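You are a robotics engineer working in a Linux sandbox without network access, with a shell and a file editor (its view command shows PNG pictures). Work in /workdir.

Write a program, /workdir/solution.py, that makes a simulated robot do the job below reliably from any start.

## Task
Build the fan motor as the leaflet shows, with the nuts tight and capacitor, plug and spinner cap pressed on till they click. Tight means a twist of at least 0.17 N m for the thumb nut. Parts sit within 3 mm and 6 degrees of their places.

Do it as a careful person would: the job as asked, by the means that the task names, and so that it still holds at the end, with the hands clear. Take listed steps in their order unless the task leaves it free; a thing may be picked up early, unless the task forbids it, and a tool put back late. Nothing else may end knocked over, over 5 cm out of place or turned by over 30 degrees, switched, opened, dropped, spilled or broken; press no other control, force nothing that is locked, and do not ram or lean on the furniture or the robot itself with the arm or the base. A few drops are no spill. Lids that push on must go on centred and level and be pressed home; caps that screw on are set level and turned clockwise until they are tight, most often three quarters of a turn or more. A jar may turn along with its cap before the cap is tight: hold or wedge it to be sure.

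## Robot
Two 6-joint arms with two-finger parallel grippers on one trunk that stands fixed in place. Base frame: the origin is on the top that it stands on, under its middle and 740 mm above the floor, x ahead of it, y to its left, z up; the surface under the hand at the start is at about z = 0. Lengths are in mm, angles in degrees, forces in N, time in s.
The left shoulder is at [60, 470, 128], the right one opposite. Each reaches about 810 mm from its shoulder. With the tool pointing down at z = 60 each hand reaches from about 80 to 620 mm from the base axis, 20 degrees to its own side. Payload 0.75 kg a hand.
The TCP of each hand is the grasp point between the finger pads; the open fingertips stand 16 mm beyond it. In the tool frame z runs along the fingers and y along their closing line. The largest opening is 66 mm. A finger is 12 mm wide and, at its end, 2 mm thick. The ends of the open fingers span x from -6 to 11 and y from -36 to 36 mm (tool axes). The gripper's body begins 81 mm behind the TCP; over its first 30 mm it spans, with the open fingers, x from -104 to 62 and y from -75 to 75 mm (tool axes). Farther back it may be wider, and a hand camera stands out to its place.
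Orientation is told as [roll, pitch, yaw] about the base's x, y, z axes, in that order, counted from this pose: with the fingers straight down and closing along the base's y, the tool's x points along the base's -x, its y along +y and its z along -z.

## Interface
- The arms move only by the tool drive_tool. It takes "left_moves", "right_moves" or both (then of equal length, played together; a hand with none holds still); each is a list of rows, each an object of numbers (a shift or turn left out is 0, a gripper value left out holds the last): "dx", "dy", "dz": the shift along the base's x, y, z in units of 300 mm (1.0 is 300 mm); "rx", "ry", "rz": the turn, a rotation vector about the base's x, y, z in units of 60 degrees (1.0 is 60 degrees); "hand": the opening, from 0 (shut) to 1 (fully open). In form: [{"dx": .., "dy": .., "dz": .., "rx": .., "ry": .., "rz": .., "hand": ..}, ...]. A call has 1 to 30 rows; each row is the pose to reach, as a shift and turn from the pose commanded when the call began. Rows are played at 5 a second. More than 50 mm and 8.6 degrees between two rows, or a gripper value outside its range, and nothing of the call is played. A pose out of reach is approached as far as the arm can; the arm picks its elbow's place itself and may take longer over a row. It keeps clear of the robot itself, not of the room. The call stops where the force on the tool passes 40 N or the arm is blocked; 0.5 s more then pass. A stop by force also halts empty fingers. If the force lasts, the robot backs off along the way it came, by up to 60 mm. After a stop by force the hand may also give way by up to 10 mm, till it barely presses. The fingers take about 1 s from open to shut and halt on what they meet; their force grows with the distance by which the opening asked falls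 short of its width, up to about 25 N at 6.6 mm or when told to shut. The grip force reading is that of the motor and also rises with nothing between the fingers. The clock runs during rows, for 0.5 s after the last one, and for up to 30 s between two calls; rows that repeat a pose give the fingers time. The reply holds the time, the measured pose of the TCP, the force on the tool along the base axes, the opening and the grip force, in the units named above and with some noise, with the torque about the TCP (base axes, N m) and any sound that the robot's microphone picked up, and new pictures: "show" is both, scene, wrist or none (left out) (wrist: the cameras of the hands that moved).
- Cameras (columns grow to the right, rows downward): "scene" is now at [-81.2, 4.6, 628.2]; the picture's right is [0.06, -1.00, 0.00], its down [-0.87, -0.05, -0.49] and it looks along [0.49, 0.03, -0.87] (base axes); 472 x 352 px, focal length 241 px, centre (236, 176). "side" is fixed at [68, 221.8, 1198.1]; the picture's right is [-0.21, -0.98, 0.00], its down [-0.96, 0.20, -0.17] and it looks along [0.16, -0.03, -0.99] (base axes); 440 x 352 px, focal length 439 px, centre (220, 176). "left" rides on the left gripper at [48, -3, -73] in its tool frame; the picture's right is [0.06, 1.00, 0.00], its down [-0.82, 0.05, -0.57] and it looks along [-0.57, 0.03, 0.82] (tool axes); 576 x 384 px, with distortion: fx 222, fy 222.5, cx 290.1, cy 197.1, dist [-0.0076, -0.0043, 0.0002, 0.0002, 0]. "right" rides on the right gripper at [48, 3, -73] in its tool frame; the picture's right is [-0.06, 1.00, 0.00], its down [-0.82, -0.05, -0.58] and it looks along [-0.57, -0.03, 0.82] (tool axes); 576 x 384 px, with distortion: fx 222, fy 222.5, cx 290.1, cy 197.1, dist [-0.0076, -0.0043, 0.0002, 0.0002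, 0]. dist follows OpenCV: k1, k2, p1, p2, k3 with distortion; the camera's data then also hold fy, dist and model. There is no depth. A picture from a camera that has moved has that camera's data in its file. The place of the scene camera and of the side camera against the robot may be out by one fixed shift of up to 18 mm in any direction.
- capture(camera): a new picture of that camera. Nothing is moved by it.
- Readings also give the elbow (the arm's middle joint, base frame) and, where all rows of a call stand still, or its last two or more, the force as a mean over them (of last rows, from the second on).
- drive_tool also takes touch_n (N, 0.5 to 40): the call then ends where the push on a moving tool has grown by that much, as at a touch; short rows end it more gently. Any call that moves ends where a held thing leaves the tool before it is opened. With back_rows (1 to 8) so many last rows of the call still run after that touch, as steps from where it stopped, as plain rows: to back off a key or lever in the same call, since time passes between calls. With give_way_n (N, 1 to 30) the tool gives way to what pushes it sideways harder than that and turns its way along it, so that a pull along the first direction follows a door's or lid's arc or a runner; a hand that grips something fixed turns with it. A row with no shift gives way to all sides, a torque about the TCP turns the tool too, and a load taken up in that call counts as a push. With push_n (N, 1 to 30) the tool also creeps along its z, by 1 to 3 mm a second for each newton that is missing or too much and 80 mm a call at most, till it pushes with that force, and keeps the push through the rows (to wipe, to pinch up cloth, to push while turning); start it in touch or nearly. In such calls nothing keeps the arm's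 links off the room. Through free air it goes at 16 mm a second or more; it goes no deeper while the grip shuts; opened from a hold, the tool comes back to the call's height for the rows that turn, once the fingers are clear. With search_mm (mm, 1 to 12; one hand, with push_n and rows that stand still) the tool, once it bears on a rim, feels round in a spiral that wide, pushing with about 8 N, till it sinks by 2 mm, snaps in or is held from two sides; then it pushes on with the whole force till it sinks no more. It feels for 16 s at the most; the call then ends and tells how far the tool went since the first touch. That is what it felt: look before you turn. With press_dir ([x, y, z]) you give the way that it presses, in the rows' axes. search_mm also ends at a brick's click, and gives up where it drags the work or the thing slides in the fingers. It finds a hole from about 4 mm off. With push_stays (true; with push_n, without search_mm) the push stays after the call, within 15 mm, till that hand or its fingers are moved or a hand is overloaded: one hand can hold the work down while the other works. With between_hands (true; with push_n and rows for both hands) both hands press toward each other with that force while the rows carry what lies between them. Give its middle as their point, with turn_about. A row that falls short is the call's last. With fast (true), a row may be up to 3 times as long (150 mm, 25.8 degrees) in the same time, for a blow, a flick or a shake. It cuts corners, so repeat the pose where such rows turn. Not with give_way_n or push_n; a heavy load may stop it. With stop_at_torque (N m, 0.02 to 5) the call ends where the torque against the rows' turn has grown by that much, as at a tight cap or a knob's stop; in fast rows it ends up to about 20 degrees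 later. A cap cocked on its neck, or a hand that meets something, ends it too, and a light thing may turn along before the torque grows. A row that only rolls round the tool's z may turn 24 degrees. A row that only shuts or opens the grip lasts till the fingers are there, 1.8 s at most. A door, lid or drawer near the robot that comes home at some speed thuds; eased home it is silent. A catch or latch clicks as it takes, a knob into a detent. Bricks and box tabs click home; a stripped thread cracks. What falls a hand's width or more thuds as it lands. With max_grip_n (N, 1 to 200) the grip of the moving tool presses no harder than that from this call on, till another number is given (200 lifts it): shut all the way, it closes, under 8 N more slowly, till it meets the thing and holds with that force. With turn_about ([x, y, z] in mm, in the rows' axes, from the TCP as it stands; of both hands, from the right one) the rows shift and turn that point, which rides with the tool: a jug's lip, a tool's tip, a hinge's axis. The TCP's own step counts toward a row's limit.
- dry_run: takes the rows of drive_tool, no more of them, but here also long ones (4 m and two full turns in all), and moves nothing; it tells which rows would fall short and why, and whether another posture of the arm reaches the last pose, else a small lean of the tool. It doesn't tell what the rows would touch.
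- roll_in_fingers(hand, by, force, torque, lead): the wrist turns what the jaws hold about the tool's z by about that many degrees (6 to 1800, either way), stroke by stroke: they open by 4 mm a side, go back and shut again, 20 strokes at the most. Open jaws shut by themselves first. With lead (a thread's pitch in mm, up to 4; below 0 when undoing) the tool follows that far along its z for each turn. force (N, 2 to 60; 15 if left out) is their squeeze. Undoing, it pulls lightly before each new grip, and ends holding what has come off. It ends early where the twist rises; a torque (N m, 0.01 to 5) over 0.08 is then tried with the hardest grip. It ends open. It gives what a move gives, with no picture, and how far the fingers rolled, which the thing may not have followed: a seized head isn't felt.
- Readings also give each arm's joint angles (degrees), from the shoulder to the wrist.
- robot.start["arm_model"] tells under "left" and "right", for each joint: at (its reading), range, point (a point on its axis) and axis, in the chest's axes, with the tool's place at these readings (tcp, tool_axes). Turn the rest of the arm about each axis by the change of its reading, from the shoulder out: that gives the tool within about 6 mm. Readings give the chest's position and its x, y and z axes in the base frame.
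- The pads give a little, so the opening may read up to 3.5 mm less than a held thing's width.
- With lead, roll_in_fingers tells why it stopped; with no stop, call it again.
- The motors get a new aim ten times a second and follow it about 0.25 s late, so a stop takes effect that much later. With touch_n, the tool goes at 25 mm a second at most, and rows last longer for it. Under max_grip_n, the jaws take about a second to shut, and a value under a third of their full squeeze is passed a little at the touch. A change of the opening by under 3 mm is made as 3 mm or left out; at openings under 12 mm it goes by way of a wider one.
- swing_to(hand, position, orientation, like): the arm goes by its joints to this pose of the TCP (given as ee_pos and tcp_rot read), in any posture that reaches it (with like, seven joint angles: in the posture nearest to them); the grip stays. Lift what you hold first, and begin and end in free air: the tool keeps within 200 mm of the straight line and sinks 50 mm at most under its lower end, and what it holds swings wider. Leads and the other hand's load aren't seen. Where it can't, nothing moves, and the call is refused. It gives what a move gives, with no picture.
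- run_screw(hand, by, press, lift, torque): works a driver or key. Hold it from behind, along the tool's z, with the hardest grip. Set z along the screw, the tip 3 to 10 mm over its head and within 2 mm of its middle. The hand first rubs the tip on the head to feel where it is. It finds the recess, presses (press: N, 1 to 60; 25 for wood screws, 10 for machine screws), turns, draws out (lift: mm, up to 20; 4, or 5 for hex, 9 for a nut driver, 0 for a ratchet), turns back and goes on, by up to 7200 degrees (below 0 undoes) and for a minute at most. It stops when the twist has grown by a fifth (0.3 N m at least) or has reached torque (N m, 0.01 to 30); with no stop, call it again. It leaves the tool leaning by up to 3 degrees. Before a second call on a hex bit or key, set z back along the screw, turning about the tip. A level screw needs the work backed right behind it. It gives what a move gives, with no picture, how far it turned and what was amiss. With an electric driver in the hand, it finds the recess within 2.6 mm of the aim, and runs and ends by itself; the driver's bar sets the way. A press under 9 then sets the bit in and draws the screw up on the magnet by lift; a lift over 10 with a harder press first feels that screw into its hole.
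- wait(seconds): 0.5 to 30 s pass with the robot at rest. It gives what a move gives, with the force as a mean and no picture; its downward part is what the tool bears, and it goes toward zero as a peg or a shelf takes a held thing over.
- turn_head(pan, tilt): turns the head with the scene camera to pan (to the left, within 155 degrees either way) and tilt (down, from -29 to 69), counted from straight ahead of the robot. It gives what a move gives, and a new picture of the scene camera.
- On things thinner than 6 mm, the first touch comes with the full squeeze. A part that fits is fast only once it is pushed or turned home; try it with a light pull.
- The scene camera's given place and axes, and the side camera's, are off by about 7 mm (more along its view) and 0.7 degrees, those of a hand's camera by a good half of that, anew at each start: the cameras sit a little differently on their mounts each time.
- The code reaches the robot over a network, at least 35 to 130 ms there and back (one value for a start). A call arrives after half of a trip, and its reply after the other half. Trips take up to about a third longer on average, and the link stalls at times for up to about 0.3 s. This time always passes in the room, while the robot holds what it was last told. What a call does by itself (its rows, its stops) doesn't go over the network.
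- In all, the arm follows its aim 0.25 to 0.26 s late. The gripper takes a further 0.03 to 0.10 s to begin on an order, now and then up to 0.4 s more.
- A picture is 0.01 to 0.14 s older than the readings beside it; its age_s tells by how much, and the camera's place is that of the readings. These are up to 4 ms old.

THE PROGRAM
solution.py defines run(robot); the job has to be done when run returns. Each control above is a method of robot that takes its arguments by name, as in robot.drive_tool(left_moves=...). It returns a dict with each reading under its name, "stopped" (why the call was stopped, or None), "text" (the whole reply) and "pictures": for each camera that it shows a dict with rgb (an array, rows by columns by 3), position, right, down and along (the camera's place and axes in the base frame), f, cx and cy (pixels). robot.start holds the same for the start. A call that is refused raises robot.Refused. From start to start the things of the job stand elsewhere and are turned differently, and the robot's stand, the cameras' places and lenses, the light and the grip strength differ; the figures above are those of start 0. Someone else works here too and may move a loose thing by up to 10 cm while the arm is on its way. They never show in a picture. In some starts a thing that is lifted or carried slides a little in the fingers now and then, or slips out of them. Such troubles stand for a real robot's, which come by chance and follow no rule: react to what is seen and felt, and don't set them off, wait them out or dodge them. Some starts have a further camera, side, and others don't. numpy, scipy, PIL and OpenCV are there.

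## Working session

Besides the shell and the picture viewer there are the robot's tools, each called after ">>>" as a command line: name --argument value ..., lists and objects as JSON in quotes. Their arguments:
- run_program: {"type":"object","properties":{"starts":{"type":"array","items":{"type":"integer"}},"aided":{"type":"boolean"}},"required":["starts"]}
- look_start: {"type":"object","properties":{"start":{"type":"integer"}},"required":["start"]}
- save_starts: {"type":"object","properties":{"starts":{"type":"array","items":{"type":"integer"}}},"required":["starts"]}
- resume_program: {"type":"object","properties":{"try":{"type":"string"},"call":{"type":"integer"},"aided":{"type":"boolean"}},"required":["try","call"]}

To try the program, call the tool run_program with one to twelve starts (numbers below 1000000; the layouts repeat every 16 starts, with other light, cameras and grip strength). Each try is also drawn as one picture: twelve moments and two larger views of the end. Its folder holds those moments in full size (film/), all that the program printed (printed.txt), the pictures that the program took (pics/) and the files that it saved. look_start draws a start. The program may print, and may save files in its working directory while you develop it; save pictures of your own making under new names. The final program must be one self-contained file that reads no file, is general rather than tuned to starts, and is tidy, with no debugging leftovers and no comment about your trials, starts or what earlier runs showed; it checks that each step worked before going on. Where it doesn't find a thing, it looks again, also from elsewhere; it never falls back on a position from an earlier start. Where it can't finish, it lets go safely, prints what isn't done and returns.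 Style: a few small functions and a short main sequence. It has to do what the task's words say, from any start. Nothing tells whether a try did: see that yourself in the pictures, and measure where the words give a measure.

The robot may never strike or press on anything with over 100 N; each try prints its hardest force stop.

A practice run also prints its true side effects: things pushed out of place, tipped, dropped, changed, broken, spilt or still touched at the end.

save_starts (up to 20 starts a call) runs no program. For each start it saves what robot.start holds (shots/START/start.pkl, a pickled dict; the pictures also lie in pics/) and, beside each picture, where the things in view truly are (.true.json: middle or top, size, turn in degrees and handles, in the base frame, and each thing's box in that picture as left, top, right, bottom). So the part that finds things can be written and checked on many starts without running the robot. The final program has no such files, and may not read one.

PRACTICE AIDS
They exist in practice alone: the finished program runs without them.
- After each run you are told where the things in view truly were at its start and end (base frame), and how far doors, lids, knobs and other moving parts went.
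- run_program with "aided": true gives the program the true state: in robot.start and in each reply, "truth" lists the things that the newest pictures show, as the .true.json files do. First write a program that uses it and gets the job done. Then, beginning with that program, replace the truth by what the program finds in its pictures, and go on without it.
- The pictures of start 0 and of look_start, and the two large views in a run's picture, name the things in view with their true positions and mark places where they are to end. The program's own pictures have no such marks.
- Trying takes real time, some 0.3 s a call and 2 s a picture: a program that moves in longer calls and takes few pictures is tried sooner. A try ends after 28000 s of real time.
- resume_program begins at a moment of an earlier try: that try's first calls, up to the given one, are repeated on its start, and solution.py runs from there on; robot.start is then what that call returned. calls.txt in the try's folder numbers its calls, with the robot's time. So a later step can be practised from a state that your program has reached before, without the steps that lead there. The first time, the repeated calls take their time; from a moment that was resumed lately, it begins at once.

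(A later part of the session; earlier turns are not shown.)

>>> run_program --starts '[45,46,47,48,49,50,52,53,55,57,58,59]' --aided true

```text
start 45: the program ran to its end; ended at 3710 s after 1753 calls; force stops 0; side effects: none; picture: runs/018_start45/film.png
truly, at the start (base frame, mm): motor bearing middle [262.0, -206.0, 17.0], turned 76.0 degrees; stator yoke middle [123.0, 304.0, 13.0], turned -92.0 degrees; red wound pole middle [137.0, -22.0, 26.0], turned -89.0 degrees; yellow wound pole middle [435.0, -95.0, 38.0], turned -32.0 degrees; red wound pole middle [346.0, -181.0, 38.0], turned 93.0 degrees; yellow wound pole middle [342.0, -8.0, 38.0], turned -93.0 degrees; rotor middle [493.0, -267.0, 71.0], turned 34.0 degrees; brass spacer middle [367.0, -235.0, 19.0], turned 38.0 degrees; motor bearing middle [190.0, 130.0, 5.0], turned 53.0 degrees; front end shield middle [403.0, 333.0, 19.0], turned 86.0 degrees; drive collar middle [97.0, -163.0, 5.0], turned 113.0 degrees; fan impeller middle [481.0, 534.0, 13.0], turned 94.0 degrees; thumb nut middle [461.0, 122.0, 8.0], turned 25.0 degrees; thumb nut middle [166.0, -70.0, 8.0], turned -82.0 degrees; thumb nut middle [233.0, -292.0, 8.0], turned 10.0 degrees; thumb nut middle [286.0, -296.0, 8.0], turned 171.0 degrees
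truly, at the end (base frame, mm): motor bearing middle [318.0, 130.0, 89.0], turned 102.0 degrees; stator yoke middle [319.0, 130.0, 53.0], turned -90.0 degrees; red wound pole middle [319.0, 163.0, 54.0], turned 90.0 degrees; yellow wound pole middle [286.0, 130.0, 54.0], turned -180.0 degrees; red wound pole middle [319.0, 98.0, 54.0], turned -90.0 degrees; yellow wound pole middle [351.0, 130.0, 54.0], turned 0.0 degrees; rotor middle [318.0, 131.0, 95.0], turned 83.0 degrees; brass spacer middle [318.0, 131.0, 77.0], turned 82.0 degrees; motor bearing middle [318.0, 131.0, 29.0], turned 27.0 degrees; front end shield middle [318.0, 130.0, 85.0], turned 90.0 degrees; drive collar middle [318.0, 130.0, 122.0], turned 128.0 degrees; fan impeller middle [331.0, 131.0, 140.0], turned 3.0 degrees; thumb nut middle [276.0, 172.0, 104.0], turned -66.0 degrees; thumb nut middle [360.0, 172.0, 104.0], turned -88.0 degrees; thumb nut middle [276.0, 88.0, 104.0], turned 15.0 degrees; thumb nut middle [280.0, 255.0, 8.0], turned 82.0 degrees
step 17 bad [10, 11, 13, 17, 'late'] cpu 434

start 46: the program ran to its end; ended at 1817 s after 581 calls; force stops 0; side effects: none; picture: runs/018_start46/film.png
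truly, at the start (base frame, mm): motor bearing middle [242.0, -313.0, 12.0], turned -45.0 degrees; stator yoke middle [181.0, 287.0, 13.0], turned -152.0 degrees; red wound pole middle [147.0, -104.0, 14.0], turned -169.0 degrees; yellow wound pole middle [522.0, -279.0, 26.0], turned -33.0 degrees; red wound pole middle [203.0, -36.0, 14.0], turned -64.0 degrees; yellow wound pole middle [402.0, -56.0, 38.0], turned 155.0 degrees; rotor middle [370.0, -376.0, 71.0], turned 93.0 degrees; brass spacer middle [184.0, 59.0, 7.0], turned -172.0 degrees; motor bearing middle [255.0, 20.0, 5.0], turned -163.0 degrees; front end shield middle [486.0, 333.0, 19.0], turned 81.0 degrees; drive collar middle [392.0, -161.0, 17.0], turned -172.0 degrees; fan impeller middle [296.0, 492.0, 13.0], turned -6.0 degrees; thumb nut middle [203.0, -236.0, 8.0], turned 97.0 degrees; thumb nut middle [196.0, -175.0, 8.0], turned -93.0 degrees; thumb nut middle [182.0, 107.0, 8.0], turned 134.0 degrees; thumb nut middle [318.0, -58.0, 20.0], turned -156.0 degrees
truly, at the end (base frame, mm): motor bearing middle [242.0, -313.0, 12.0], turned -45.0 degrees; stator yoke middle [368.0, 79.0, 53.0], turned -180.0 degrees; red wound pole middle [368.0, 112.0, 54.0], turned 90.0 degrees; yellow wound pole middle [335.0, 79.0, 54.0], turned -180.0 degrees; red wound pole middle [368.0, 47.0, 54.0], turned -90.0 degrees; yellow wound pole middle [401.0, 79.0, 54.0], turned 0.0 degrees; rotor middle [368.0, 80.0, 95.0], turned -161.0 degrees; brass spacer middle [184.0, 59.0, 7.0], turned -172.0 degrees; motor bearing middle [368.0, 81.0, 29.0], turned -120.0 degrees; front end shield middle [486.0, 333.0, 19.0], turned 81.0 degrees; drive collar middle [392.0, -161.0, 17.0], turned -171.0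 degrees; fan impeller middle [296.0, 492.0, 13.0], turned -6.0 degrees; thumb nut middle [203.0, -236.0, 8.0], turned 97.0 degrees; thumb nut middle [196.0, -175.0, 8.0], turned -93.0 degrees; thumb nut middle [182.0, 107.0, 8.0], turned 134.0 degrees; thumb nut middle [318.0, -58.0, 20.0], turned -156.0 degrees
step 6 bad [6] cpu 218

start 47: the program ran to its end; ended at 1088 s after 366 calls; force stops 0; side effects: none; picture: runs/018_start47/film.png
truly, at the start (base frame, mm): motor bearing middle [52.0, 141.0, 5.0], turned 74.0 degrees; stator yoke middle [358.0, 409.0, 13.0], turned 113.0 degrees; red wound pole middle [462.0, 64.0, 14.0], turned -89.0 degrees; yellow wound pole middle [255.0, -235.0, 14.0], turned 65.0 degrees; red wound pole middle [311.0, -236.0, 26.0], turned -18.0 degrees; yellow wound pole middle [282.0, -123.0, 38.0], turned 65.0 degrees; rotor middle [481.0, -39.0, 71.0], turned 97.0 degrees; brass spacer middle [154.0, -21.0, 7.0], turned -170.0 degrees; motor bearing middle [580.0, -132.0, 5.0], turned 138.0 degrees; front end shield middle [106.0, 258.0, 19.0], turned -177.0 degrees; drive collar middle [245.0, 291.0, 15.0], turned 152.0 degrees; fan impeller middle [386.0, 619.0, 13.0], turned 114.0 degrees; thumb nut middle [205.0, 158.0, 8.0], turned 69.0 degrees; thumb nut middle [406.0, 231.0, 8.0], turned -171.0 degrees; thumb nut middle [214.0, 87.0, 20.0], turned -13.0 degrees; thumb nut middle [288.0, -1.0, 20.0], turned -163.0 degrees
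truly, at the end (base frame, mm): motor bearing middle [318.0, 230.0, 29.0], turned 112.0 degrees; stator yoke middle [318.0, 230.0, 53.0], turned 90.0 degrees; red wound pole middle [335.0, 64.0, 26.0], turned -84.0 degrees; yellow wound pole middle [286.0, 230.0, 54.0], turned -180.0 degrees; red wound pole middle [318.0, 263.0, 54.0], turned 90.0 degrees; yellow wound pole middle [351.0, 230.0, 54.0], turned 0.0 degrees; rotor middle [351.0, -75.0, 33.0], turned 9.0 degrees; brass spacer middle [154.0, -21.0, 7.0], turned -170.0 degrees; motor bearing middle [580.0, -132.0, 5.0], turned 138.0 degrees; front end shield middle [106.0, 258.0, 19.0], turned -177.0 degrees; drive collar middle [245.0, 291.0, 15.0], turned 152.0 degrees; fan impeller middle [386.0, 619.0, 13.0], turned 114.0 degrees; thumb nut middle [205.0, 158.0, 8.0], turned 69.0 degrees; thumb nut middle [406.0, 231.0, 8.0], turned -171.0 degrees; thumb nut middle [214.0, 87.0, 20.0], turned -13.0 degrees; thumb nut middle [288.0, -1.0, 20.0], turned -163.0 degrees
step 6 bad [3, 6] cpu 201

start 48: the program ran to its end; ended at 2739 s after 1293 calls; force stops 0; side effects: none; picture: runs/018_start48/film.png
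truly, at the start (base frame, mm): motor bearing middle [335.0, -163.0, 17.0], turned -141.0 degrees; stator yoke middle [187.0, 283.0, 13.0], turned 146.0 degrees; red wound pole middle [444.0, 149.0, 26.0], turned -32.0 degrees; yellow wound pole middle [318.0, -324.0, 26.0], turned -176.0 degrees; red wound pole middle [172.0, -84.0, 26.0], turned -23.0 degrees; yellow wound pole middle [159.0, 16.0, 26.0], turned 40.0 degrees; rotor middle [487.0, -215.0, 71.0], turned 118.0 degrees; brass spacer middle [252.0, 72.0, 17.0], turned 73.0 degrees; motor bearing middle [415.0, 72.0, 5.0], turned 11.0 degrees; front end shield middle [401.0, 283.0, 19.0], turned 63.0 degrees; drive collar middle [480.0, -298.0, 5.0], turned -21.0 degrees; fan impeller middle [407.0, 558.0, 13.0], turned 11.0 degrees; thumb nut middle [171.0, 77.0, 8.0], turned 36.0 degrees; thumb nut middle [249.0, 137.0, 18.0], turned 157.0 degrees; thumb nut middle [138.0, 135.0, 8.0], turned -25.0 degrees; thumb nut middle [203.0, 134.0, 8.0], turned 96.0 degrees
truly, at the end (base frame, mm): motor bearing middle [318.0, 130.0, 89.0], turned -60.0 degrees; stator yoke middle [318.0, 131.0, 53.0], turned 180.0 degrees; red wound pole middle [318.0, 98.0, 54.0], turned -90.0 degrees; yellow wound pole middle [285.0, 131.0, 54.0], turned 180.0 degrees; red wound pole middle [318.0, 163.0, 54.0], turned 90.0 degrees; yellow wound pole middle [350.0, 131.0, 54.0], turned 0.0 degrees; rotor middle [318.0, 130.0, 95.0], turned -167.0 degrees; brass spacer middle [318.0, 130.0, 77.0], turned 72.0 degrees; motor bearing middle [318.0, 130.0, 29.0], turned -1.0 degrees; front end shield middle [318.0, 130.0, 85.0], turned -90.0 degrees; fan impeller middle [331.0, 130.0, 140.0], turned 1.0 degrees; thumb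 nut middle [360.0, 172.0, 104.0], turned 68.0 degrees; thumb nut middle [360.0, 88.0, 104.0], turned -109.0 degrees; thumb nut middle [276.0, 172.0, 104.0], turned -100.0 degrees; thumb nut middle [276.0, 88.0, 104.0], turned 61.0 degrees; fan capacitor middle [318.0, 45.0, 39.0], turned -91.0 degrees
step 18 bad [17] cpu 255

start 49: the program ran to its end; ended at 4020 s after 1551 calls; force stops 5, the hardest at 61 N; side effects: none; picture: runs/018_start49/film.png
truly, at the start (base frame, mm): motor bearing middle [453.0, 52.0, 5.0], turned -93.0 degrees; stator yoke middle [159.0, 297.0, 13.0], turned -92.0 degrees; red wound pole middle [313.0, -189.0, 38.0], turned -152.0 degrees; yellow wound pole middle [450.0, -309.0, 26.0], turned 37.0 degrees; red wound pole middle [240.0, -20.0, 38.0], turned 100.0 degrees; yellow wound pole middle [162.0, -23.0, 26.0], turned 40.0 degrees; rotor middle [280.0, -322.0, 71.0], turned 124.0 degrees; brass spacer middle [381.0, -109.0, 19.0], turned 175.0 degrees; motor bearing middle [407.0, 155.0, 10.0], turned -31.0 degrees; front end shield middle [401.0, 288.0, 19.0], turned 72.0 degrees; drive collar middle [332.0, 17.0, 5.0], turned -173.0 degrees; fan impeller middle [341.0, 508.0, 13.0], turned -12.0 degrees; thumb nut middle [463.0, -95.0, 8.0], turned 78.0 degrees; thumb nut middle [160.0, 125.0, 8.0], turned 56.0 degrees; thumb nut middle [186.0, -175.0, 8.0], turned -20.0 degrees; thumb nut middle [163.0, -247.0, 8.0], turned -37.0 degrees
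truly, at the end (base frame, mm): motor bearing middle [318.0, 131.0, 29.0], turned -150.0 degrees; stator yoke middle [317.0, 130.0, 53.0], turned -90.0 degrees; red wound pole middle [317.0, 97.0, 54.0], turned -90.0 degrees; yellow wound pole middle [285.0, 130.0, 54.0], turned 180.0 degrees; red wound pole middle [317.0, 163.0, 54.0], turned 90.0 degrees; yellow wound pole middle [350.0, 130.0, 54.0], turned 0.0 degrees; rotor middle [318.0, 130.0, 95.0], turned -165.0 degrees; brass spacer middle [318.0, 130.0, 77.0], turned -141.0 degrees; motor bearing middle [318.0, 130.0, 89.0], turned -30.0 degrees; front end shield middle [318.0, 131.0, 85.0], turned 0.0 degrees; drive collar middle [317.0, 131.0, 122.0], turned -156.0 degrees; fan impeller middle [309.0, 121.0, 140.0], turned -131.0 degrees; thumb nut middle [360.0, 88.0, 104.0], turned 86.0 degrees; thumb nut middle [360.0, 172.0, 104.0], turned 5.0 degrees; thumb nut middle [276.0, 88.0, 104.0], turned -47.0 degrees; thumb nut middle [276.0, 172.0, 104.0], turned -15.0 degrees
step 17 bad [14, 17, 'late'] cpu 380

start 50: the program ran to its end; ended at 3685 s after 1883 calls; force stops 3, the hardest at 49 N; side effects: none; picture: runs/018_start50/film.png
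truly, at the start (base frame, mm): motor bearing middle [115.0, -12.0, 5.0], turned -37.0 degrees; stator yoke middle [80.0, 277.0, 13.0], turned -37.0 degrees; red wound pole middle [138.0, 231.0, 14.0], turned 2.0 degrees; yellow wound pole middle [254.0, -242.0, 38.0], turned -19.0 degrees; red wound pole middle [286.0, -79.0, 38.0], turned 82.0 degrees; yellow wound pole middle [358.0, -270.0, 38.0], turned -81.0 degrees; rotor middle [114.0, -253.0, 71.0], turned 136.0 degrees; brass spacer middle [385.0, 67.0, 7.0], turned -124.0 degrees; motor bearing middle [335.0, 85.0, 15.0], turned 21.0 degrees; front end shield middle [287.0, 312.0, 19.0], turned 123.0 degrees; drive collar middle [58.0, 86.0, 5.0], turned 6.0 degrees; fan impeller middle [247.0, 515.0, 13.0], turned -110.0 degrees; thumb nut middle [307.0, -228.0, 20.0], turned 79.0 degrees; thumb nut middle [339.0, -361.0, 8.0], turned 168.0 degrees; thumb nut middle [84.0, -133.0, 8.0], turned 20.0 degrees; thumb nut middle [221.0, -343.0, 10.0], turned 45.0 degrees
truly, at the end (base frame, mm): motor bearing middle [268.0, 80.0, 29.0], turned -82.0 degrees; stator yoke middle [268.0, 79.0, 53.0], turned 0.0 degrees; red wound pole middle [268.0, 47.0, 54.0], turned -90.0 degrees; yellow wound pole middle [235.0, 79.0, 54.0], turned -180.0 degrees; red wound pole middle [268.0, 112.0, 54.0], turned 90.0 degrees; yellow wound pole middle [301.0, 80.0, 54.0], turned 0.0 degrees; rotor middle [267.0, 80.0, 95.0], turned 93.0 degrees; brass spacer middle [268.0, 80.0, 77.0], turned -122.0 degrees; motor bearing middle [267.0, 80.0, 89.0], turned 13.0 degrees; front end shield middle [267.0, 80.0, 85.0], turned 90.0 degrees; drive collar middle [268.0, 80.0, 122.0], turned 51.0 degrees; fan impeller middle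 [259.0, 71.0, 140.0], turned -133.0 degrees; thumb nut middle [226.0, 122.0, 104.0], turned 165.0 degrees; thumb nut middle [226.0, 38.0, 104.0], turned 169.0 degrees; thumb nut middle [310.0, 122.0, 104.0], turned 5.0 degrees; thumb nut middle [310.0, 38.0, 104.0], turned -163.0 degrees
step 17 bad [10, 17, 'late'] cpu 348

start 52: the program ran to its end; ended at 3156 s after 1555 calls; force stops 9, the hardest at 54 N; side effects: none; picture: runs/018_start52/film.png
truly, at the start (base frame, mm): motor bearing middle [532.0, -167.0, 5.0], turned 129.0 degrees; stator yoke middle [163.0, 317.0, 13.0], turned -167.0 degrees; red wound pole middle [178.0, 141.0, 26.0], turned -4.0 degrees; yellow wound pole middle [162.0, -34.0, 26.0], turned 94.0 degrees; red wound pole middle [476.0, -192.0, 26.0], turned 172.0 degrees; yellow wound pole middle [302.0, -155.0, 38.0], turned 4.0 degrees; rotor middle [328.0, -276.0, 71.0], turned 48.0 degrees; brass spacer middle [302.0, -57.0, 19.0], turned 149.0 degrees; motor bearing middle [235.0, 204.0, 11.0], turned 101.0 degrees; front end shield middle [338.0, 385.0, 19.0], turned -112.0 degrees; drive collar middle [107.0, 157.0, 5.0], turned -46.0 degrees; fan impeller middle [349.0, 593.0, 13.0], turned -109.0 degrees; thumb nut middle [408.0, 274.0, 8.0], turned -13.0 degrees; thumb nut middle [179.0, -201.0, 11.0], turned -86.0 degrees; thumb nut middle [450.0, -20.0, 8.0], turned 58.0 degrees; thumb nut middle [427.0, -120.0, 20.0], turned -131.0 degrees
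truly, at the end (base frame, mm): motor bearing middle [318.0, 181.0, 89.0], turned -150.0 degrees; stator yoke middle [317.0, 180.0, 53.0], turned 180.0 degrees; red wound pole middle [318.0, 213.0, 54.0], turned 90.0 degrees; yellow wound pole middle [350.0, 180.0, 54.0], turned 0.0 degrees; red wound pole middle [317.0, 147.0, 54.0], turned -90.0 degrees; yellow wound pole middle [285.0, 180.0, 54.0], turned 180.0 degrees; rotor middle [318.0, 180.0, 95.0], turned 123.0 degrees; brass spacer middle [318.0, 180.0, 77.0], turned 94.0 degrees; motor bearing middle [318.0, 180.0, 29.0], turned -175.0 degrees; front end shield middle [318.0, 181.0, 85.0], turned 180.0 degrees; drive collar middle [318.0, 180.0, 122.0], turned 3.0 degrees; fan impeller middle [310.0, 170.0, 140.0], turned -124.0 degrees; thumb nut middle [360.0, 222.0, 104.0], turned -46.0 degrees; thumb nut middle [360.0, 138.0, 104.0], turned 26.0 degrees; thumb nut middle [276.0, 138.0, 104.0], turned -84.0 degrees; thumb nut middle [276.0, 222.0, 104.0], turned -91.0 degrees
step 18 bad [12, 17] cpu 254

start 53: the program ran to its end; ended at 4107 s after 1922 calls; force stops 1, the hardest at 43 N; side effects: none; picture: runs/018_start53/film.png
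truly, at the start (base frame, mm): motor bearing middle [389.0, 261.0, 15.0], turned 169.0 degrees; stator yoke middle [122.0, 252.0, 13.0], turned -79.0 degrees; red wound pole middle [179.0, 148.0, 26.0], turned 102.0 degrees; yellow wound pole middle [457.0, -164.0, 26.0], turned 45.0 degrees; red wound pole middle [378.0, -203.0, 26.0], turned 93.0 degrees; yellow wound pole middle [308.0, -194.0, 26.0], turned -80.0 degrees; rotor middle [424.0, 39.0, 83.0], turned 104.0 degrees; brass spacer middle [429.0, 119.0, 7.0], turned 102.0 degrees; motor bearing middle [319.0, 81.0, 17.0], turned 66.0 degrees; front end shield middle [334.0, 429.0, 19.0], turned -87.0 degrees; drive collar middle [211.0, 110.0, 11.0], turned -176.0 degrees; fan impeller middle [332.0, 623.0, 13.0], turned -93.0 degrees; thumb nut middle [143.0, 24.0, 8.0], turned 54.0 degrees; thumb nut middle [286.0, -94.0, 20.0], turned -45.0 degrees; thumb nut middle [138.0, -64.0, 8.0], turned -2.0 degrees; thumb nut middle [447.0, -105.0, 8.0], turned -11.0 degrees
truly, at the end (base frame, mm): motor bearing middle [317.0, 230.0, 89.0], turned 180.0 degrees; stator yoke middle [318.0, 230.0, 53.0], turned -90.0 degrees; red wound pole middle [318.0, 263.0, 54.0], turned 90.0 degrees; yellow wound pole middle [285.0, 230.0, 54.0], turned -180.0 degrees; yellow wound pole middle [351.0, 230.0, 54.0], turned 0.0 degrees; rotor middle [317.0, 230.0, 95.0], turned 94.0 degrees; brass spacer middle [317.0, 230.0, 77.0], turned 128.0 degrees; motor bearing middle [317.0, 230.0, 29.0], turned 91.0 degrees; front end shield middle [318.0, 230.0, 85.0], turned -90.0 degrees; drive collar middle [317.0, 230.0, 122.0], turned -155.0 degrees; fan impeller middle [311.0, 219.0, 140.0], turned -119.0 degrees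; thumb nut middle [360.0, 272.0, 104.0], turned -35.0 degrees; thumb nut middle [276.0, 188.0, 104.0], turned -109.0 degrees; thumb nut middle [276.0, 272.0, 104.0], turned -93.0 degrees; thumb nut middle [360.0, 188.0, 104.0], turned -10.0 degrees; fan capacitor middle [318.0, 145.0, 39.0], turned 90.0 degrees
step 17 bad [12, 13, 17, 'late'] cpu 386

start 55: the program ran to its end; ended at 3185 s after 1494 calls; force stops 0; side effects: none; picture: runs/018_start55/film.png
truly, at the start (base frame, mm): motor bearing middle [186.0, 153.0, 5.0], turned -165.0 degrees; stator yoke middle [189.0, 313.0, 13.0], turned 5.0 degrees; red wound pole middle [176.0, -234.0, 26.0], turned 148.0 degrees; yellow wound pole middle [241.0, -126.0, 38.0], turned -90.0 degrees; red wound pole middle [264.0, 33.0, 26.0], turned 80.0 degrees; yellow wound pole middle [317.0, -219.0, 38.0], turned -127.0 degrees; rotor middle [110.0, -28.0, 21.0], turned -85.0 degrees; brass spacer middle [142.0, -134.0, 7.0], turned -139.0 degrees; motor bearing middle [232.0, -196.0, 17.0], turned 42.0 degrees; front end shield middle [351.0, 312.0, 19.0], turned 36.0 degrees; drive collar middle [228.0, 172.0, 11.0], turned -92.0 degrees; fan impeller middle [351.0, 557.0, 13.0], turned 132.0 degrees; thumb nut middle [166.0, 94.0, 8.0], turned -40.0 degrees; thumb nut middle [359.0, -136.0, 20.0], turned 61.0 degrees; thumb nut middle [432.0, -326.0, 8.0], turned 171.0 degrees; thumb nut middle [450.0, -25.0, 8.0], turned -56.0 degrees
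truly, at the end (base frame, mm): motor bearing middle [318.0, 130.0, 29.0], turned -135.0 degrees; stator yoke middle [318.0, 131.0, 53.0], turned 0.0 degrees; red wound pole middle [318.0, 98.0, 54.0], turned -90.0 degrees; yellow wound pole middle [351.0, 131.0, 54.0], turned 0.0 degrees; red wound pole middle [318.0, 163.0, 54.0], turned 90.0 degrees; yellow wound pole middle [285.0, 131.0, 54.0], turned -180.0 degrees; rotor middle [318.0, 130.0, 95.0], turned 179.0 degrees; brass spacer middle [318.0, 130.0, 77.0], turned -99.0 degrees; motor bearing middle [318.0, 130.0, 89.0], turned 90.0 degrees; front end shield middle [317.0, 131.0, 85.0], turned 0.0 degrees; drive collar middle [318.0, 130.0, 122.0], turned -138.0 degrees; fan impeller middle [311.0, 141.0, 140.0], turned 120.0 degrees; thumb nut middle [360.0, 172.0, 104.0], turned -76.0 degrees; thumb nut middle [276.0, 172.0, 104.0], turned 37.0 degrees; thumb nut middle [360.0, 88.0, 104.0], turned -75.0 degrees; thumb nut middle [276.0, 88.0, 104.0], turned -29.0 degrees
step 18 bad [17] cpu 339

start 57: the program ran to its end; ended at 3817 s after 1935 calls; force stops 0; side effects: none; picture: runs/018_start57/film.png
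truly, at the start (base frame, mm): motor bearing middle [136.0, 124.0, 5.0], turned -156.0 degrees; stator yoke middle [231.0, 319.0, 13.0], turned -96.0 degrees; red wound pole middle [175.0, -20.0, 38.0], turned 104.0 degrees; yellow wound pole middle [148.0, 75.0, 26.0], turned -1.0 degrees; red wound pole middle [411.0, 169.0, 26.0], turned 40.0 degrees; yellow wound pole middle [107.0, -286.0, 14.0], turned -112.0 degrees; rotor middle [98.0, -164.0, 71.0], turned 27.0 degrees; brass spacer middle [256.0, 101.0, 17.0], turned 51.0 degrees; motor bearing middle [206.0, 105.0, 5.0], turned 8.0 degrees; front end shield middle [371.0, 311.0, 19.0], turned -78.0 degrees; drive collar middle [453.0, -239.0, 5.0], turned -58.0 degrees; fan impeller middle [265.0, 537.0, 13.0], turned -118.0 degrees; thumb nut middle [491.0, -138.0, 8.0], turned 125.0 degrees; thumb nut middle [291.0, -89.0, 20.0], turned 122.0 degrees; thumb nut middle [357.0, -336.0, 8.0], turned -167.0 degrees; thumb nut middle [343.0, -235.0, 20.0], turned 152.0 degrees
truly, at the end (base frame, mm): motor bearing middle [318.0, 130.0, 29.0], turned -164.0 degrees; stator yoke middle [317.0, 130.0, 53.0], turned -90.0 degrees; red wound pole middle [317.0, 163.0, 54.0], turned 90.0 degrees; yellow wound pole middle [350.0, 130.0, 54.0], turned 0.0 degrees; red wound pole middle [318.0, 98.0, 54.0], turned -90.0 degrees; yellow wound pole middle [285.0, 130.0, 54.0], turned 180.0 degrees; rotor middle [318.0, 130.0, 95.0], turned 48.0 degrees; motor bearing middle [318.0, 130.0, 89.0], turned 0.0 degrees; front end shield middle [317.0, 131.0, 85.0], turned -90.0 degrees; fan impeller middle [313.0, 119.0, 140.0], turned -112.0 degrees; thumb nut middle [360.0, 88.0, 104.0], turned 164.0 degrees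; thumb nut middle [360.0, 172.0, 104.0], turned 48.0 degrees; thumb nut middle [276.0, 88.0, 104.0], turned -162.0 degrees; thumb nut middle [276.0, 172.0, 104.0], turned 170.0 degrees; fan capacitor middle [267.0, 39.0, 15.0], turned -90.0 degrees; link plug middle [318.0, 215.0, 40.0], turned -90.0 degrees
step 17 bad [11, 15, 17, 'late'] cpu 369

start 58: the program ran to its end; ended at 4497 s after 2139 calls; force stops 1, the hardest at 44 N; side effects: none; picture: runs/018_start58/film.png
truly, at the start (base frame, mm): motor bearing middle [358.0, 267.0, 5.0], turned 146.0 degrees; stator yoke middle [149.0, 260.0, 13.0], turned -101.0 degrees; red wound pole middle [234.0, 38.0, 26.0], turned 25.0 degrees; yellow wound pole middle [449.0, -80.0, 26.0], turned -39.0 degrees; red wound pole middle [413.0, 61.0, 26.0], turned -106.0 degrees; yellow wound pole middle [459.0, -270.0, 26.0], turned 87.0 degrees; rotor middle [360.0, -300.0, 71.0], turned -77.0 degrees; brass spacer middle [287.0, -173.0, 19.0], turned -22.0 degrees; motor bearing middle [574.0, -226.0, 5.0], turned 80.0 degrees; front end shield middle [315.0, 374.0, 19.0], turned 176.0 degrees; drive collar middle [116.0, 77.0, 5.0], turned 173.0 degrees; fan impeller middle [288.0, 594.0, 13.0], turned 3.0 degrees; thumb nut middle [374.0, -210.0, 20.0], turned 83.0 degrees; thumb nut middle [172.0, -150.0, 11.0], turned -94.0 degrees; thumb nut middle [341.0, -145.0, 20.0], turned -68.0 degrees; thumb nut middle [201.0, 126.0, 8.0], turned -152.0 degrees
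truly, at the end (base frame, mm): stator yoke middle [318.0, 131.0, 53.0], turned -90.0 degrees; red wound pole middle [318.0, 98.0, 54.0], turned -91.0 degrees; yellow wound pole middle [350.0, 130.0, 54.0], turned 0.0 degrees; red wound pole middle [318.0, 163.0, 54.0], turned 90.0 degrees; yellow wound pole middle [285.0, 131.0, 54.0], turned 180.0 degrees; rotor middle [318.0, 130.0, 95.0], turned -69.0 degrees; brass spacer middle [318.0, 130.0, 77.0], turned 68.0 degrees; motor bearing middle [318.0, 130.0, 89.0], turned 120.0 degrees; front end shield middle [318.0, 130.0, 85.0], turned 90.0 degrees; drive collar middle [318.0, 130.0, 122.0], turned -160.0 degrees; fan impeller middle [312.0, 119.0, 140.0], turned -117.0 degrees; thumb nut middle [276.0, 172.0, 104.0], turned 157.0 degrees; thumb nut middle [360.0, 88.0, 104.0], turned 29.0 degrees; thumb nut middle [276.0, 88.0, 104.0], turned 152.0 degrees; thumb nut middle [360.0, 172.0, 104.0], turned -114.0 degrees; fan capacitor middle [156.0, 153.0, 15.0], turned 91.0 degrees
step 17 bad [11, 12, 15, 17, 'late'] cpu 487

start 59: the program ran to its end; ended at 2707 s after 1176 calls; force stops 0; side effects: none; picture: runs/018_start59/film.png
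truly, at the start (base frame, mm): motor bearing middle [338.0, -182.0, 17.0], turned 2.0 degrees; stator yoke middle [221.0, 330.0, 13.0], turned -123.0 degrees; red wound pole middle [463.0, -255.0, 26.0], turned -110.0 degrees; yellow wound pole middle [210.0, -78.0, 26.0], turned -172.0 degrees; red wound pole middle [229.0, -8.0, 26.0], turned 77.0 degrees; yellow wound pole middle [214.0, 75.0, 26.0], turned -89.0 degrees; rotor middle [131.0, -191.0, 21.0], turned 93.0 degrees; brass spacer middle [463.0, 100.0, 7.0], turned 108.0 degrees; motor bearing middle [376.0, -266.0, 5.0], turned 48.0 degrees; front end shield middle [443.0, 313.0, 19.0], turned 83.0 degrees; drive collar middle [179.0, 201.0, 5.0], turned 11.0 degrees; fan impeller middle [381.0, 532.0, 13.0], turned -11.0 degrees; thumb nut middle [342.0, -90.0, 20.0], turned -87.0 degrees; thumb nut middle [245.0, 216.0, 8.0], turned -64.0 degrees; thumb nut middle [195.0, -125.0, 8.0], turned 100.0 degrees; thumb nut middle [424.0, -140.0, 20.0], turned 105.0 degrees
truly, at the end (base frame, mm): motor bearing middle [368.0, 179.0, 29.0], turned 90.0 degrees; stator yoke middle [368.0, 180.0, 53.0], turned -90.0 degrees; red wound pole middle [368.0, 147.0, 54.0], turned -90.0 degrees; yellow wound pole middle [335.0, 180.0, 54.0], turned 180.0 degrees; red wound pole middle [367.0, 212.0, 54.0], turned 90.0 degrees; yellow wound pole middle [400.0, 180.0, 54.0], turned 0.0 degrees; rotor middle [368.0, 180.0, 95.0], turned -90.0 degrees; brass spacer middle [368.0, 179.0, 77.0], turned 52.0 degrees; motor bearing middle [368.0, 180.0, 89.0], turned 125.0 degrees; front end shield middle [367.0, 181.0, 85.0], turned 90.0 degrees; drive collar middle [368.0, 180.0, 122.0], turned 16.0 degrees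; fan impeller middle [363.0, 168.0, 140.0], turned -112.0 degrees; thumb nut middle [326.0, 138.0, 104.0], turned -44.0 degrees; thumb nut middle [410.0, 222.0, 104.0], turned -49.0 degrees; thumb nut middle [326.0, 222.0, 104.0], turned 102.0 degrees; thumb nut middle [410.0, 138.0, 104.0], turned 95.0 degrees
step 18 bad [17] cpu 268
```

```bash
cd /workdir; for s in 45 46 47 48 49 50 52 53 55 57 58 59; do echo "== $s"; grep -E "MISHAP|CRASH|STEP|mishap" runs/018_start$s/dev.txt | awk '/STEP/{st=$4; next} {sub(/^\[[0-9]+ [0-9]+s\] */,""); gsub(/\[.*\]|None/,""); k=st": "$0; if(!(k in c)){o[++n]=k}; c[k]++} END{for(i=1;i<=n;i++) print "  "c[o[i]]"x "o[i]}' | sed 's/MISHAP the //'; done; sed -n '/STEP 17/,/MISHAP/p' runs/018_start48/dev.txt | grep -v "trim off" | cut -c1-190 | head -60
```

```text
== 45
  1x 5: yellow pole slipped out of the fingers 
  1x 10: MISHAP a move was refused (the rows must be a list of 1 to 30 entries) 
  5x 10: mishap the thumb nut would not go in
  5x 10: thumb nut would not go in 
  1x 11: MISHAP a move was refused (the rows must be a list of 1 to 30 entries) 
  1x 11: hand met something on its way 
  1x 11: mishap the thumb nut would not go in
  1x 11: thumb nut would not go in 
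  2x 11: thumb nut slipped out of the fingers 
  1x 11: thumb nut lies the other way round 
  2x 13: thumb nut is no longer where it was 
  4x 13: thumb nut slipped out of the fingers 
  1x 15: fingers missed the capacitor 
  5x 17: impeller does not sit in its place 
  1x 17: fingers missed the impeller 
== 46
  1x 6: rotor does not sit in its place 
  1x 6: fingers missed the rotor 
  1x 6: hand met something on its way 
== 47
  5x 3: fingers missed the red pole 
  1x 3: red pole lies the other way round 
  4x 6: hand met something on its way 
  2x 6: rotor is no longer where it was 
== 48
  1x 5: yellow pole is no longer where it was 
  1x 14: plug is no longer where it was 
  1x 17: mishap the impeller would not go in
  1x 17: impeller would not go in 
  5x 17: impeller does not sit in its place 
== 49
  1x 3: fingers missed the red pole 
  1x 14: mishap the plug slipped out of the fingers
  1x 14: plug slipped out of the fingers 
  2x 14: hand met something on its way 
  6x 17: impeller does not sit in its place 
== 50
  1x 5: yellow pole slipped out of the fingers 
  1x 8: bearing slipped out of the fingers 
  1x 9: end shield slipped out of the fingers 
  1x 10: MISHAP a move was refused (the rows must be a list of 1 to 30 entries) 
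  5x 10: mishap the thumb nut would not go in
  5x 10: thumb nut would not go in 
  1x 14: plug is no longer where it was 
  1x 15: mishap the capacitor would not go in
  1x 15: capacitor would not go in 
  2x 15: capacitor lies the other way round 
  1x 17: impeller slipped out of the fingers 
  2x 17: impeller does not sit in its place 
== 52
  6x 17: impeller does not sit in its place 
== 53
  1x 12: MISHAP a move was refused (the rows must be a list of 1 to 30 entries) 
  1x 12: hand met something on its way 
  4x 12: mishap the thumb nut would not go in
  4x 12: thumb nut would not go in 
  1x 13: MISHAP a move was refused (the rows must be a list of 1 to 30 entries) 
  1x 13: hand met something on its way 
  2x 13: thumb nut slipped out of the fingers 
  2x 13: thumb nut is no longer where it was 
  1x 14: mishap the plug would not go in
  1x 14: plug would not go in 
  6x 17: impeller does not sit in its place 
== 55
  1x 14: plug lies the other way round 
  1x 14: mishap the plug would not go in
  1x 14: plug would not go in 
  6x 17: impeller does not sit in its place 
== 57
  1x 11: MISHAP a move was refused (the rows must be a list of 1 to 30 entries) 
  5x 11: mishap the thumb nut would not go in
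  5x 11: thumb nut would not go in 
  3x 15: capacitor does not sit in its place 
  1x 15: hand met something on its way 
  1x 15: fingers missed the capacitor 
  1x 15: mishap the capacitor would not go in
  1x 15: capacitor would not go in 
  5x 17: impeller does not sit in its place 
== 58
  1x 9: end shield is no longer where it was 
  1x 11: MISHAP a move was refused (the rows must be a list of 1 to 30 entries) 
  1x 11: hand met something on its way 
  4x 11: mishap the thumb nut would not go in
  4x 11: thumb nut would not go in 
  1x 12: MISHAP a move was refused (the rows must be a list of 1 to 30 entries) 
  1x 12: hand met something on its way 
  4x 12: mishap the thumb nut would not go in
  4x 12: thumb nut would not go in 
  1x 13: mishap the thumb nut slipped out of the fingers
  1x 13: thumb nut slipped out of the fingers 
  4x 15: capacitor lies the other way round 
  2x 15: mishap the capacitor would not go in
  2x 15: capacitor would not go in 
  4x 17: impeller does not sit in its place 
  1x 17: impeller slipped out of the fingers 
  1x 17: hand met something on its way 
== 59
  1x 6: rotor is no longer where it was 
  1x 17: impeller does not sit in its place 
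  1x 18: spinner cap is no longer where it was 
[860 2025s] STEP 17 impeller cpu 194
[860 2025s]  fitting 0.07215961406580207 0.0 40.6 0.0
[860 2025s]  plans [0.18]
[860 2025s]  plan impeller [407.35 554.67  16.93] direct left cost 0.2 lean 0 width 41 tool tilt 1
[862 2034s]    refit impeller q 0.92 [0.14 0.11] [ 1.86  1.78 -0.41 -0.47  0.27 -0.03]
[865 2038s]    at grip [ 1.19  0.26  0.95  0.15  0.15 -0.19] push 1.7
[866 2040s]    gripped gap 40.8 (width 40.6) force 27.0
[867 2042s]    hold impeller gap 40.8 len 1595 [0.16] [-12.31   0.53  -4.25   0.22 -35.73   0.95] TRUE [-1.   7.   1.6] tilt 9
[870 2055s]    hold impeller gap 40.8 len 1603 [0.16] [-12.2    0.18  -4.49  -0.04 -35.54   1.12] TRUE [0.9 6.5 2. ] tilt 9
[870 2055s]    base share 0.34 len 143 [-0.09  0.84 -0.1   0.11 -0.02  0.02]
[874 2059s]   over rim 39.4 [ 0.25 -0.32 41.84 -0.59 -0.42  0.12] push -1.3
[875 2061s]   dipped 39.4 [ 1.26 -2.01 40.25 -0.74 -0.59  0.13] push 8.4
[875 2061s]  PECK impeller (0, 0) height 40.2 blocked 0.8
[876 2063s]    hold impeller gap 40.8 len 1592 [0.16] [-12.16   0.25  -4.78  -0.   -35.76   1.15] TRUE [1.5 6.7 1.5] tilt 10
[876 2063s]    base share 0.25 len 144 [-0.1   0.62 -0.1   0.07 -0.02  0.01]
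[879 2066s]   over rim 39.4 [-0.38  0.64 42.52  0.08 -0.38 -0.09] push -0.8
[880 2068s]   dipped 39.4 [-0.2  -0.03 39.92  0.3  -0.33 -0.08] push 8.4
[880 2068s]  PECK impeller (-1.1, 0) height 39.9 blocked 0.5
[881 2070s]    hold impeller gap 40.8 len 1606 [0.16] [-12.14   0.1   -4.51   0.22 -35.43   1.15] TRUE [1.3 6.9 2. ] tilt 9
[881 2070s]    base share 0.22 len 185 [-0.09  1.18 -0.23  0.14 -0.03 -0.01]
[886 2075s]   over rim 39.4 [ 0.25  0.5  41.26 -0.59 -0.63 -0.04] push -0.4
[887 2077s]   dipped 39.4 [-0.15  0.08 39.86 -0.44 -0.46  0.06] push 9.8
[887 2077s]  PECK impeller (1.1, 0) height 39.9 blocked 0.5
[888 2078s]    hold impeller gap 40.8 len 1603 [0.17] [-12.32   0.18  -4.47   0.2  -35.75   1.16] TRUE [1.  7.2 1.9] tilt 9
[888 2078s]    base share 0.30 len 146 [-0.32  0.49 -0.35  0.06  0.   -0.06]
[891 2082s]   over rim 39.4 [-0.94  0.32 42.8  -0.5  -0.25  0.1 ] push 0.8
[892 2084s]   dipped 39.4 [-0.88 -0.68 40.1  -0.32  0.01  0.11] push 10.6
[892 2084s]  PECK impeller (-0.5, 0.8) height 40.1 blocked 0.7
[893 2086s]    hold impeller gap 40.8 len 1601 [0.16] [-12.23   0.09  -4.65   0.31 -36.02   1.08] TRUE [1.4 6.5 2.1] tilt 9
[893 2086s]    base share 0.26 len 163 [-0.43  0.63 -0.37  0.07  0.01 -0.07]
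[898 2091s]   over rim 39.4 [-0.73 -0.06 43.02 -0.6  -0.24  0.01] push 0.0
[899 2093s]   dipped 39.4 [-0.42 -0.99 40.23 -0.31  0.1   0.01] push 5.7
[899 2093s]  PECK impeller (-0.5, -0.8) height 40.2 blocked 0.8
[900 2094s]    hold impeller gap 40.8 len 1597 [0.16] [-12.18   0.27  -4.79   0.06 -35.84   1.1 ] TRUE [1.5 6.2 1.4] tilt 9
[900 2094s]    base share 0.28 len 161 [-0.43  1.06 -0.36  0.12  0.02 -0.05]
[902 2097s]   over rim 39.4 [-0.22 -0.04 42.41 -0.41 -0.1  -0.02] push 0.4
[903 2099s]   dipped 39.4 [-0.14 -0.02 40.1  -0.19 -0.06 -0.01] push 8.1
[903 2099s]  PECK impeller (-2, 0) height 40.1 blocked 0.7
[904 2100s]    hold impeller gap 40.8 len 1599 [0.16] [-12.1    0.17  -4.55   0.33 -35.65   0.97] TRUE [0.6 6.8 1.9] tilt 9
[904 2100s]    base share 0.26 len 130 [-0.1   0.41 -0.31  0.04 -0.01 -0.06]
[909 2106s]   over rim 39.4 [-0.68 -1.3  41.34 -0.55 -0.93  0.11] push -0.8
[910 2108s]   dipped 39.4 [-0.59 -2.36 40.05 -0.65 -0.91  0.11] push 8.3
[910 2108s]  PECK impeller (0, 0) height 40.1 blocked 0.7
[911 2109s]    hold impeller gap 40.8 len 1611 [0.17] [-12.21   0.18  -4.4    0.06 -35.39   1.1 ] TRUE [0.9 7.1 1.3] tilt 10
[911 2109s]    base share 0.24 len 164 [-0.36  0.69 -0.3   0.08  0.01 -0.06]
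[915 2114s]   over rim 39.4 [-0.86  0.02 42.83 -0.22 -0.34  0.2 ] push 1.0
[916 2116s]   dipped 39.4 [-0.21  0.28 40.12  0.21 -0.25  0.1 ] push 9.4
[916 2116s]  PECK impeller (2, 0) height 40.1 blocked 0.7
[917 2117s]    hold impeller gap 40.8 len 1602 [0.17] [-12.14   0.17  -4.75   0.07 -35.51   1.19] TRUE [1.2 6.7 2. ] tilt 9
[917 2117s]    base share 0.37 len 129 [ 0.05  0.39 -0.17  0.04 -0.05  0.02]
[921 2122s]   over rim 39.4 [-0.36  0.67 41.8  -0.19 -0.28  0.12] push -1.9
[922 2124s]   dipped 39.4 [ 0.47 -0.5  40.5  -0.14 -0.5   0.12] push 11.9
[922 2124s]  PECK impeller (0.5, 1.2) height 40.5 blocked 1.1
[923 2125s]    hold impeller gap 40.8 len 1595 [0.17] [-12.31   0.26  -4.64   0.15 -35.79   1.17] TRUE [0.8 7.  1.9] tilt 10
[923 2125s]    base share 0.30 len 130 [-0.08  0.6  -0.1   0.07 -0.01  0.03]
[928 2131s]   over rim 39.4 [ 0.33  0.3  41.73 -0.44 -0.77  0.11] push -2.4
[929 2133s]   dipped 39.4 [ 1.56 -0.54 40.03 -0.49 -0.96  0.02] push 9.7
[929 2133s]  PECK impeller (0.5, -1.2) height 40.0 blocked 0.6
[930 2134s]    hold impeller gap 40.8 len 1597 [0.17] [-12.3    0.17  -4.68   0.   -35.79   1.22] TRUE [0.6 6.8 1.6] tilt 10
[930 2134s]    base share 0.34 len 116 [-0.11  0.79 -0.32  0.09 -0.02 -0.06]
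```

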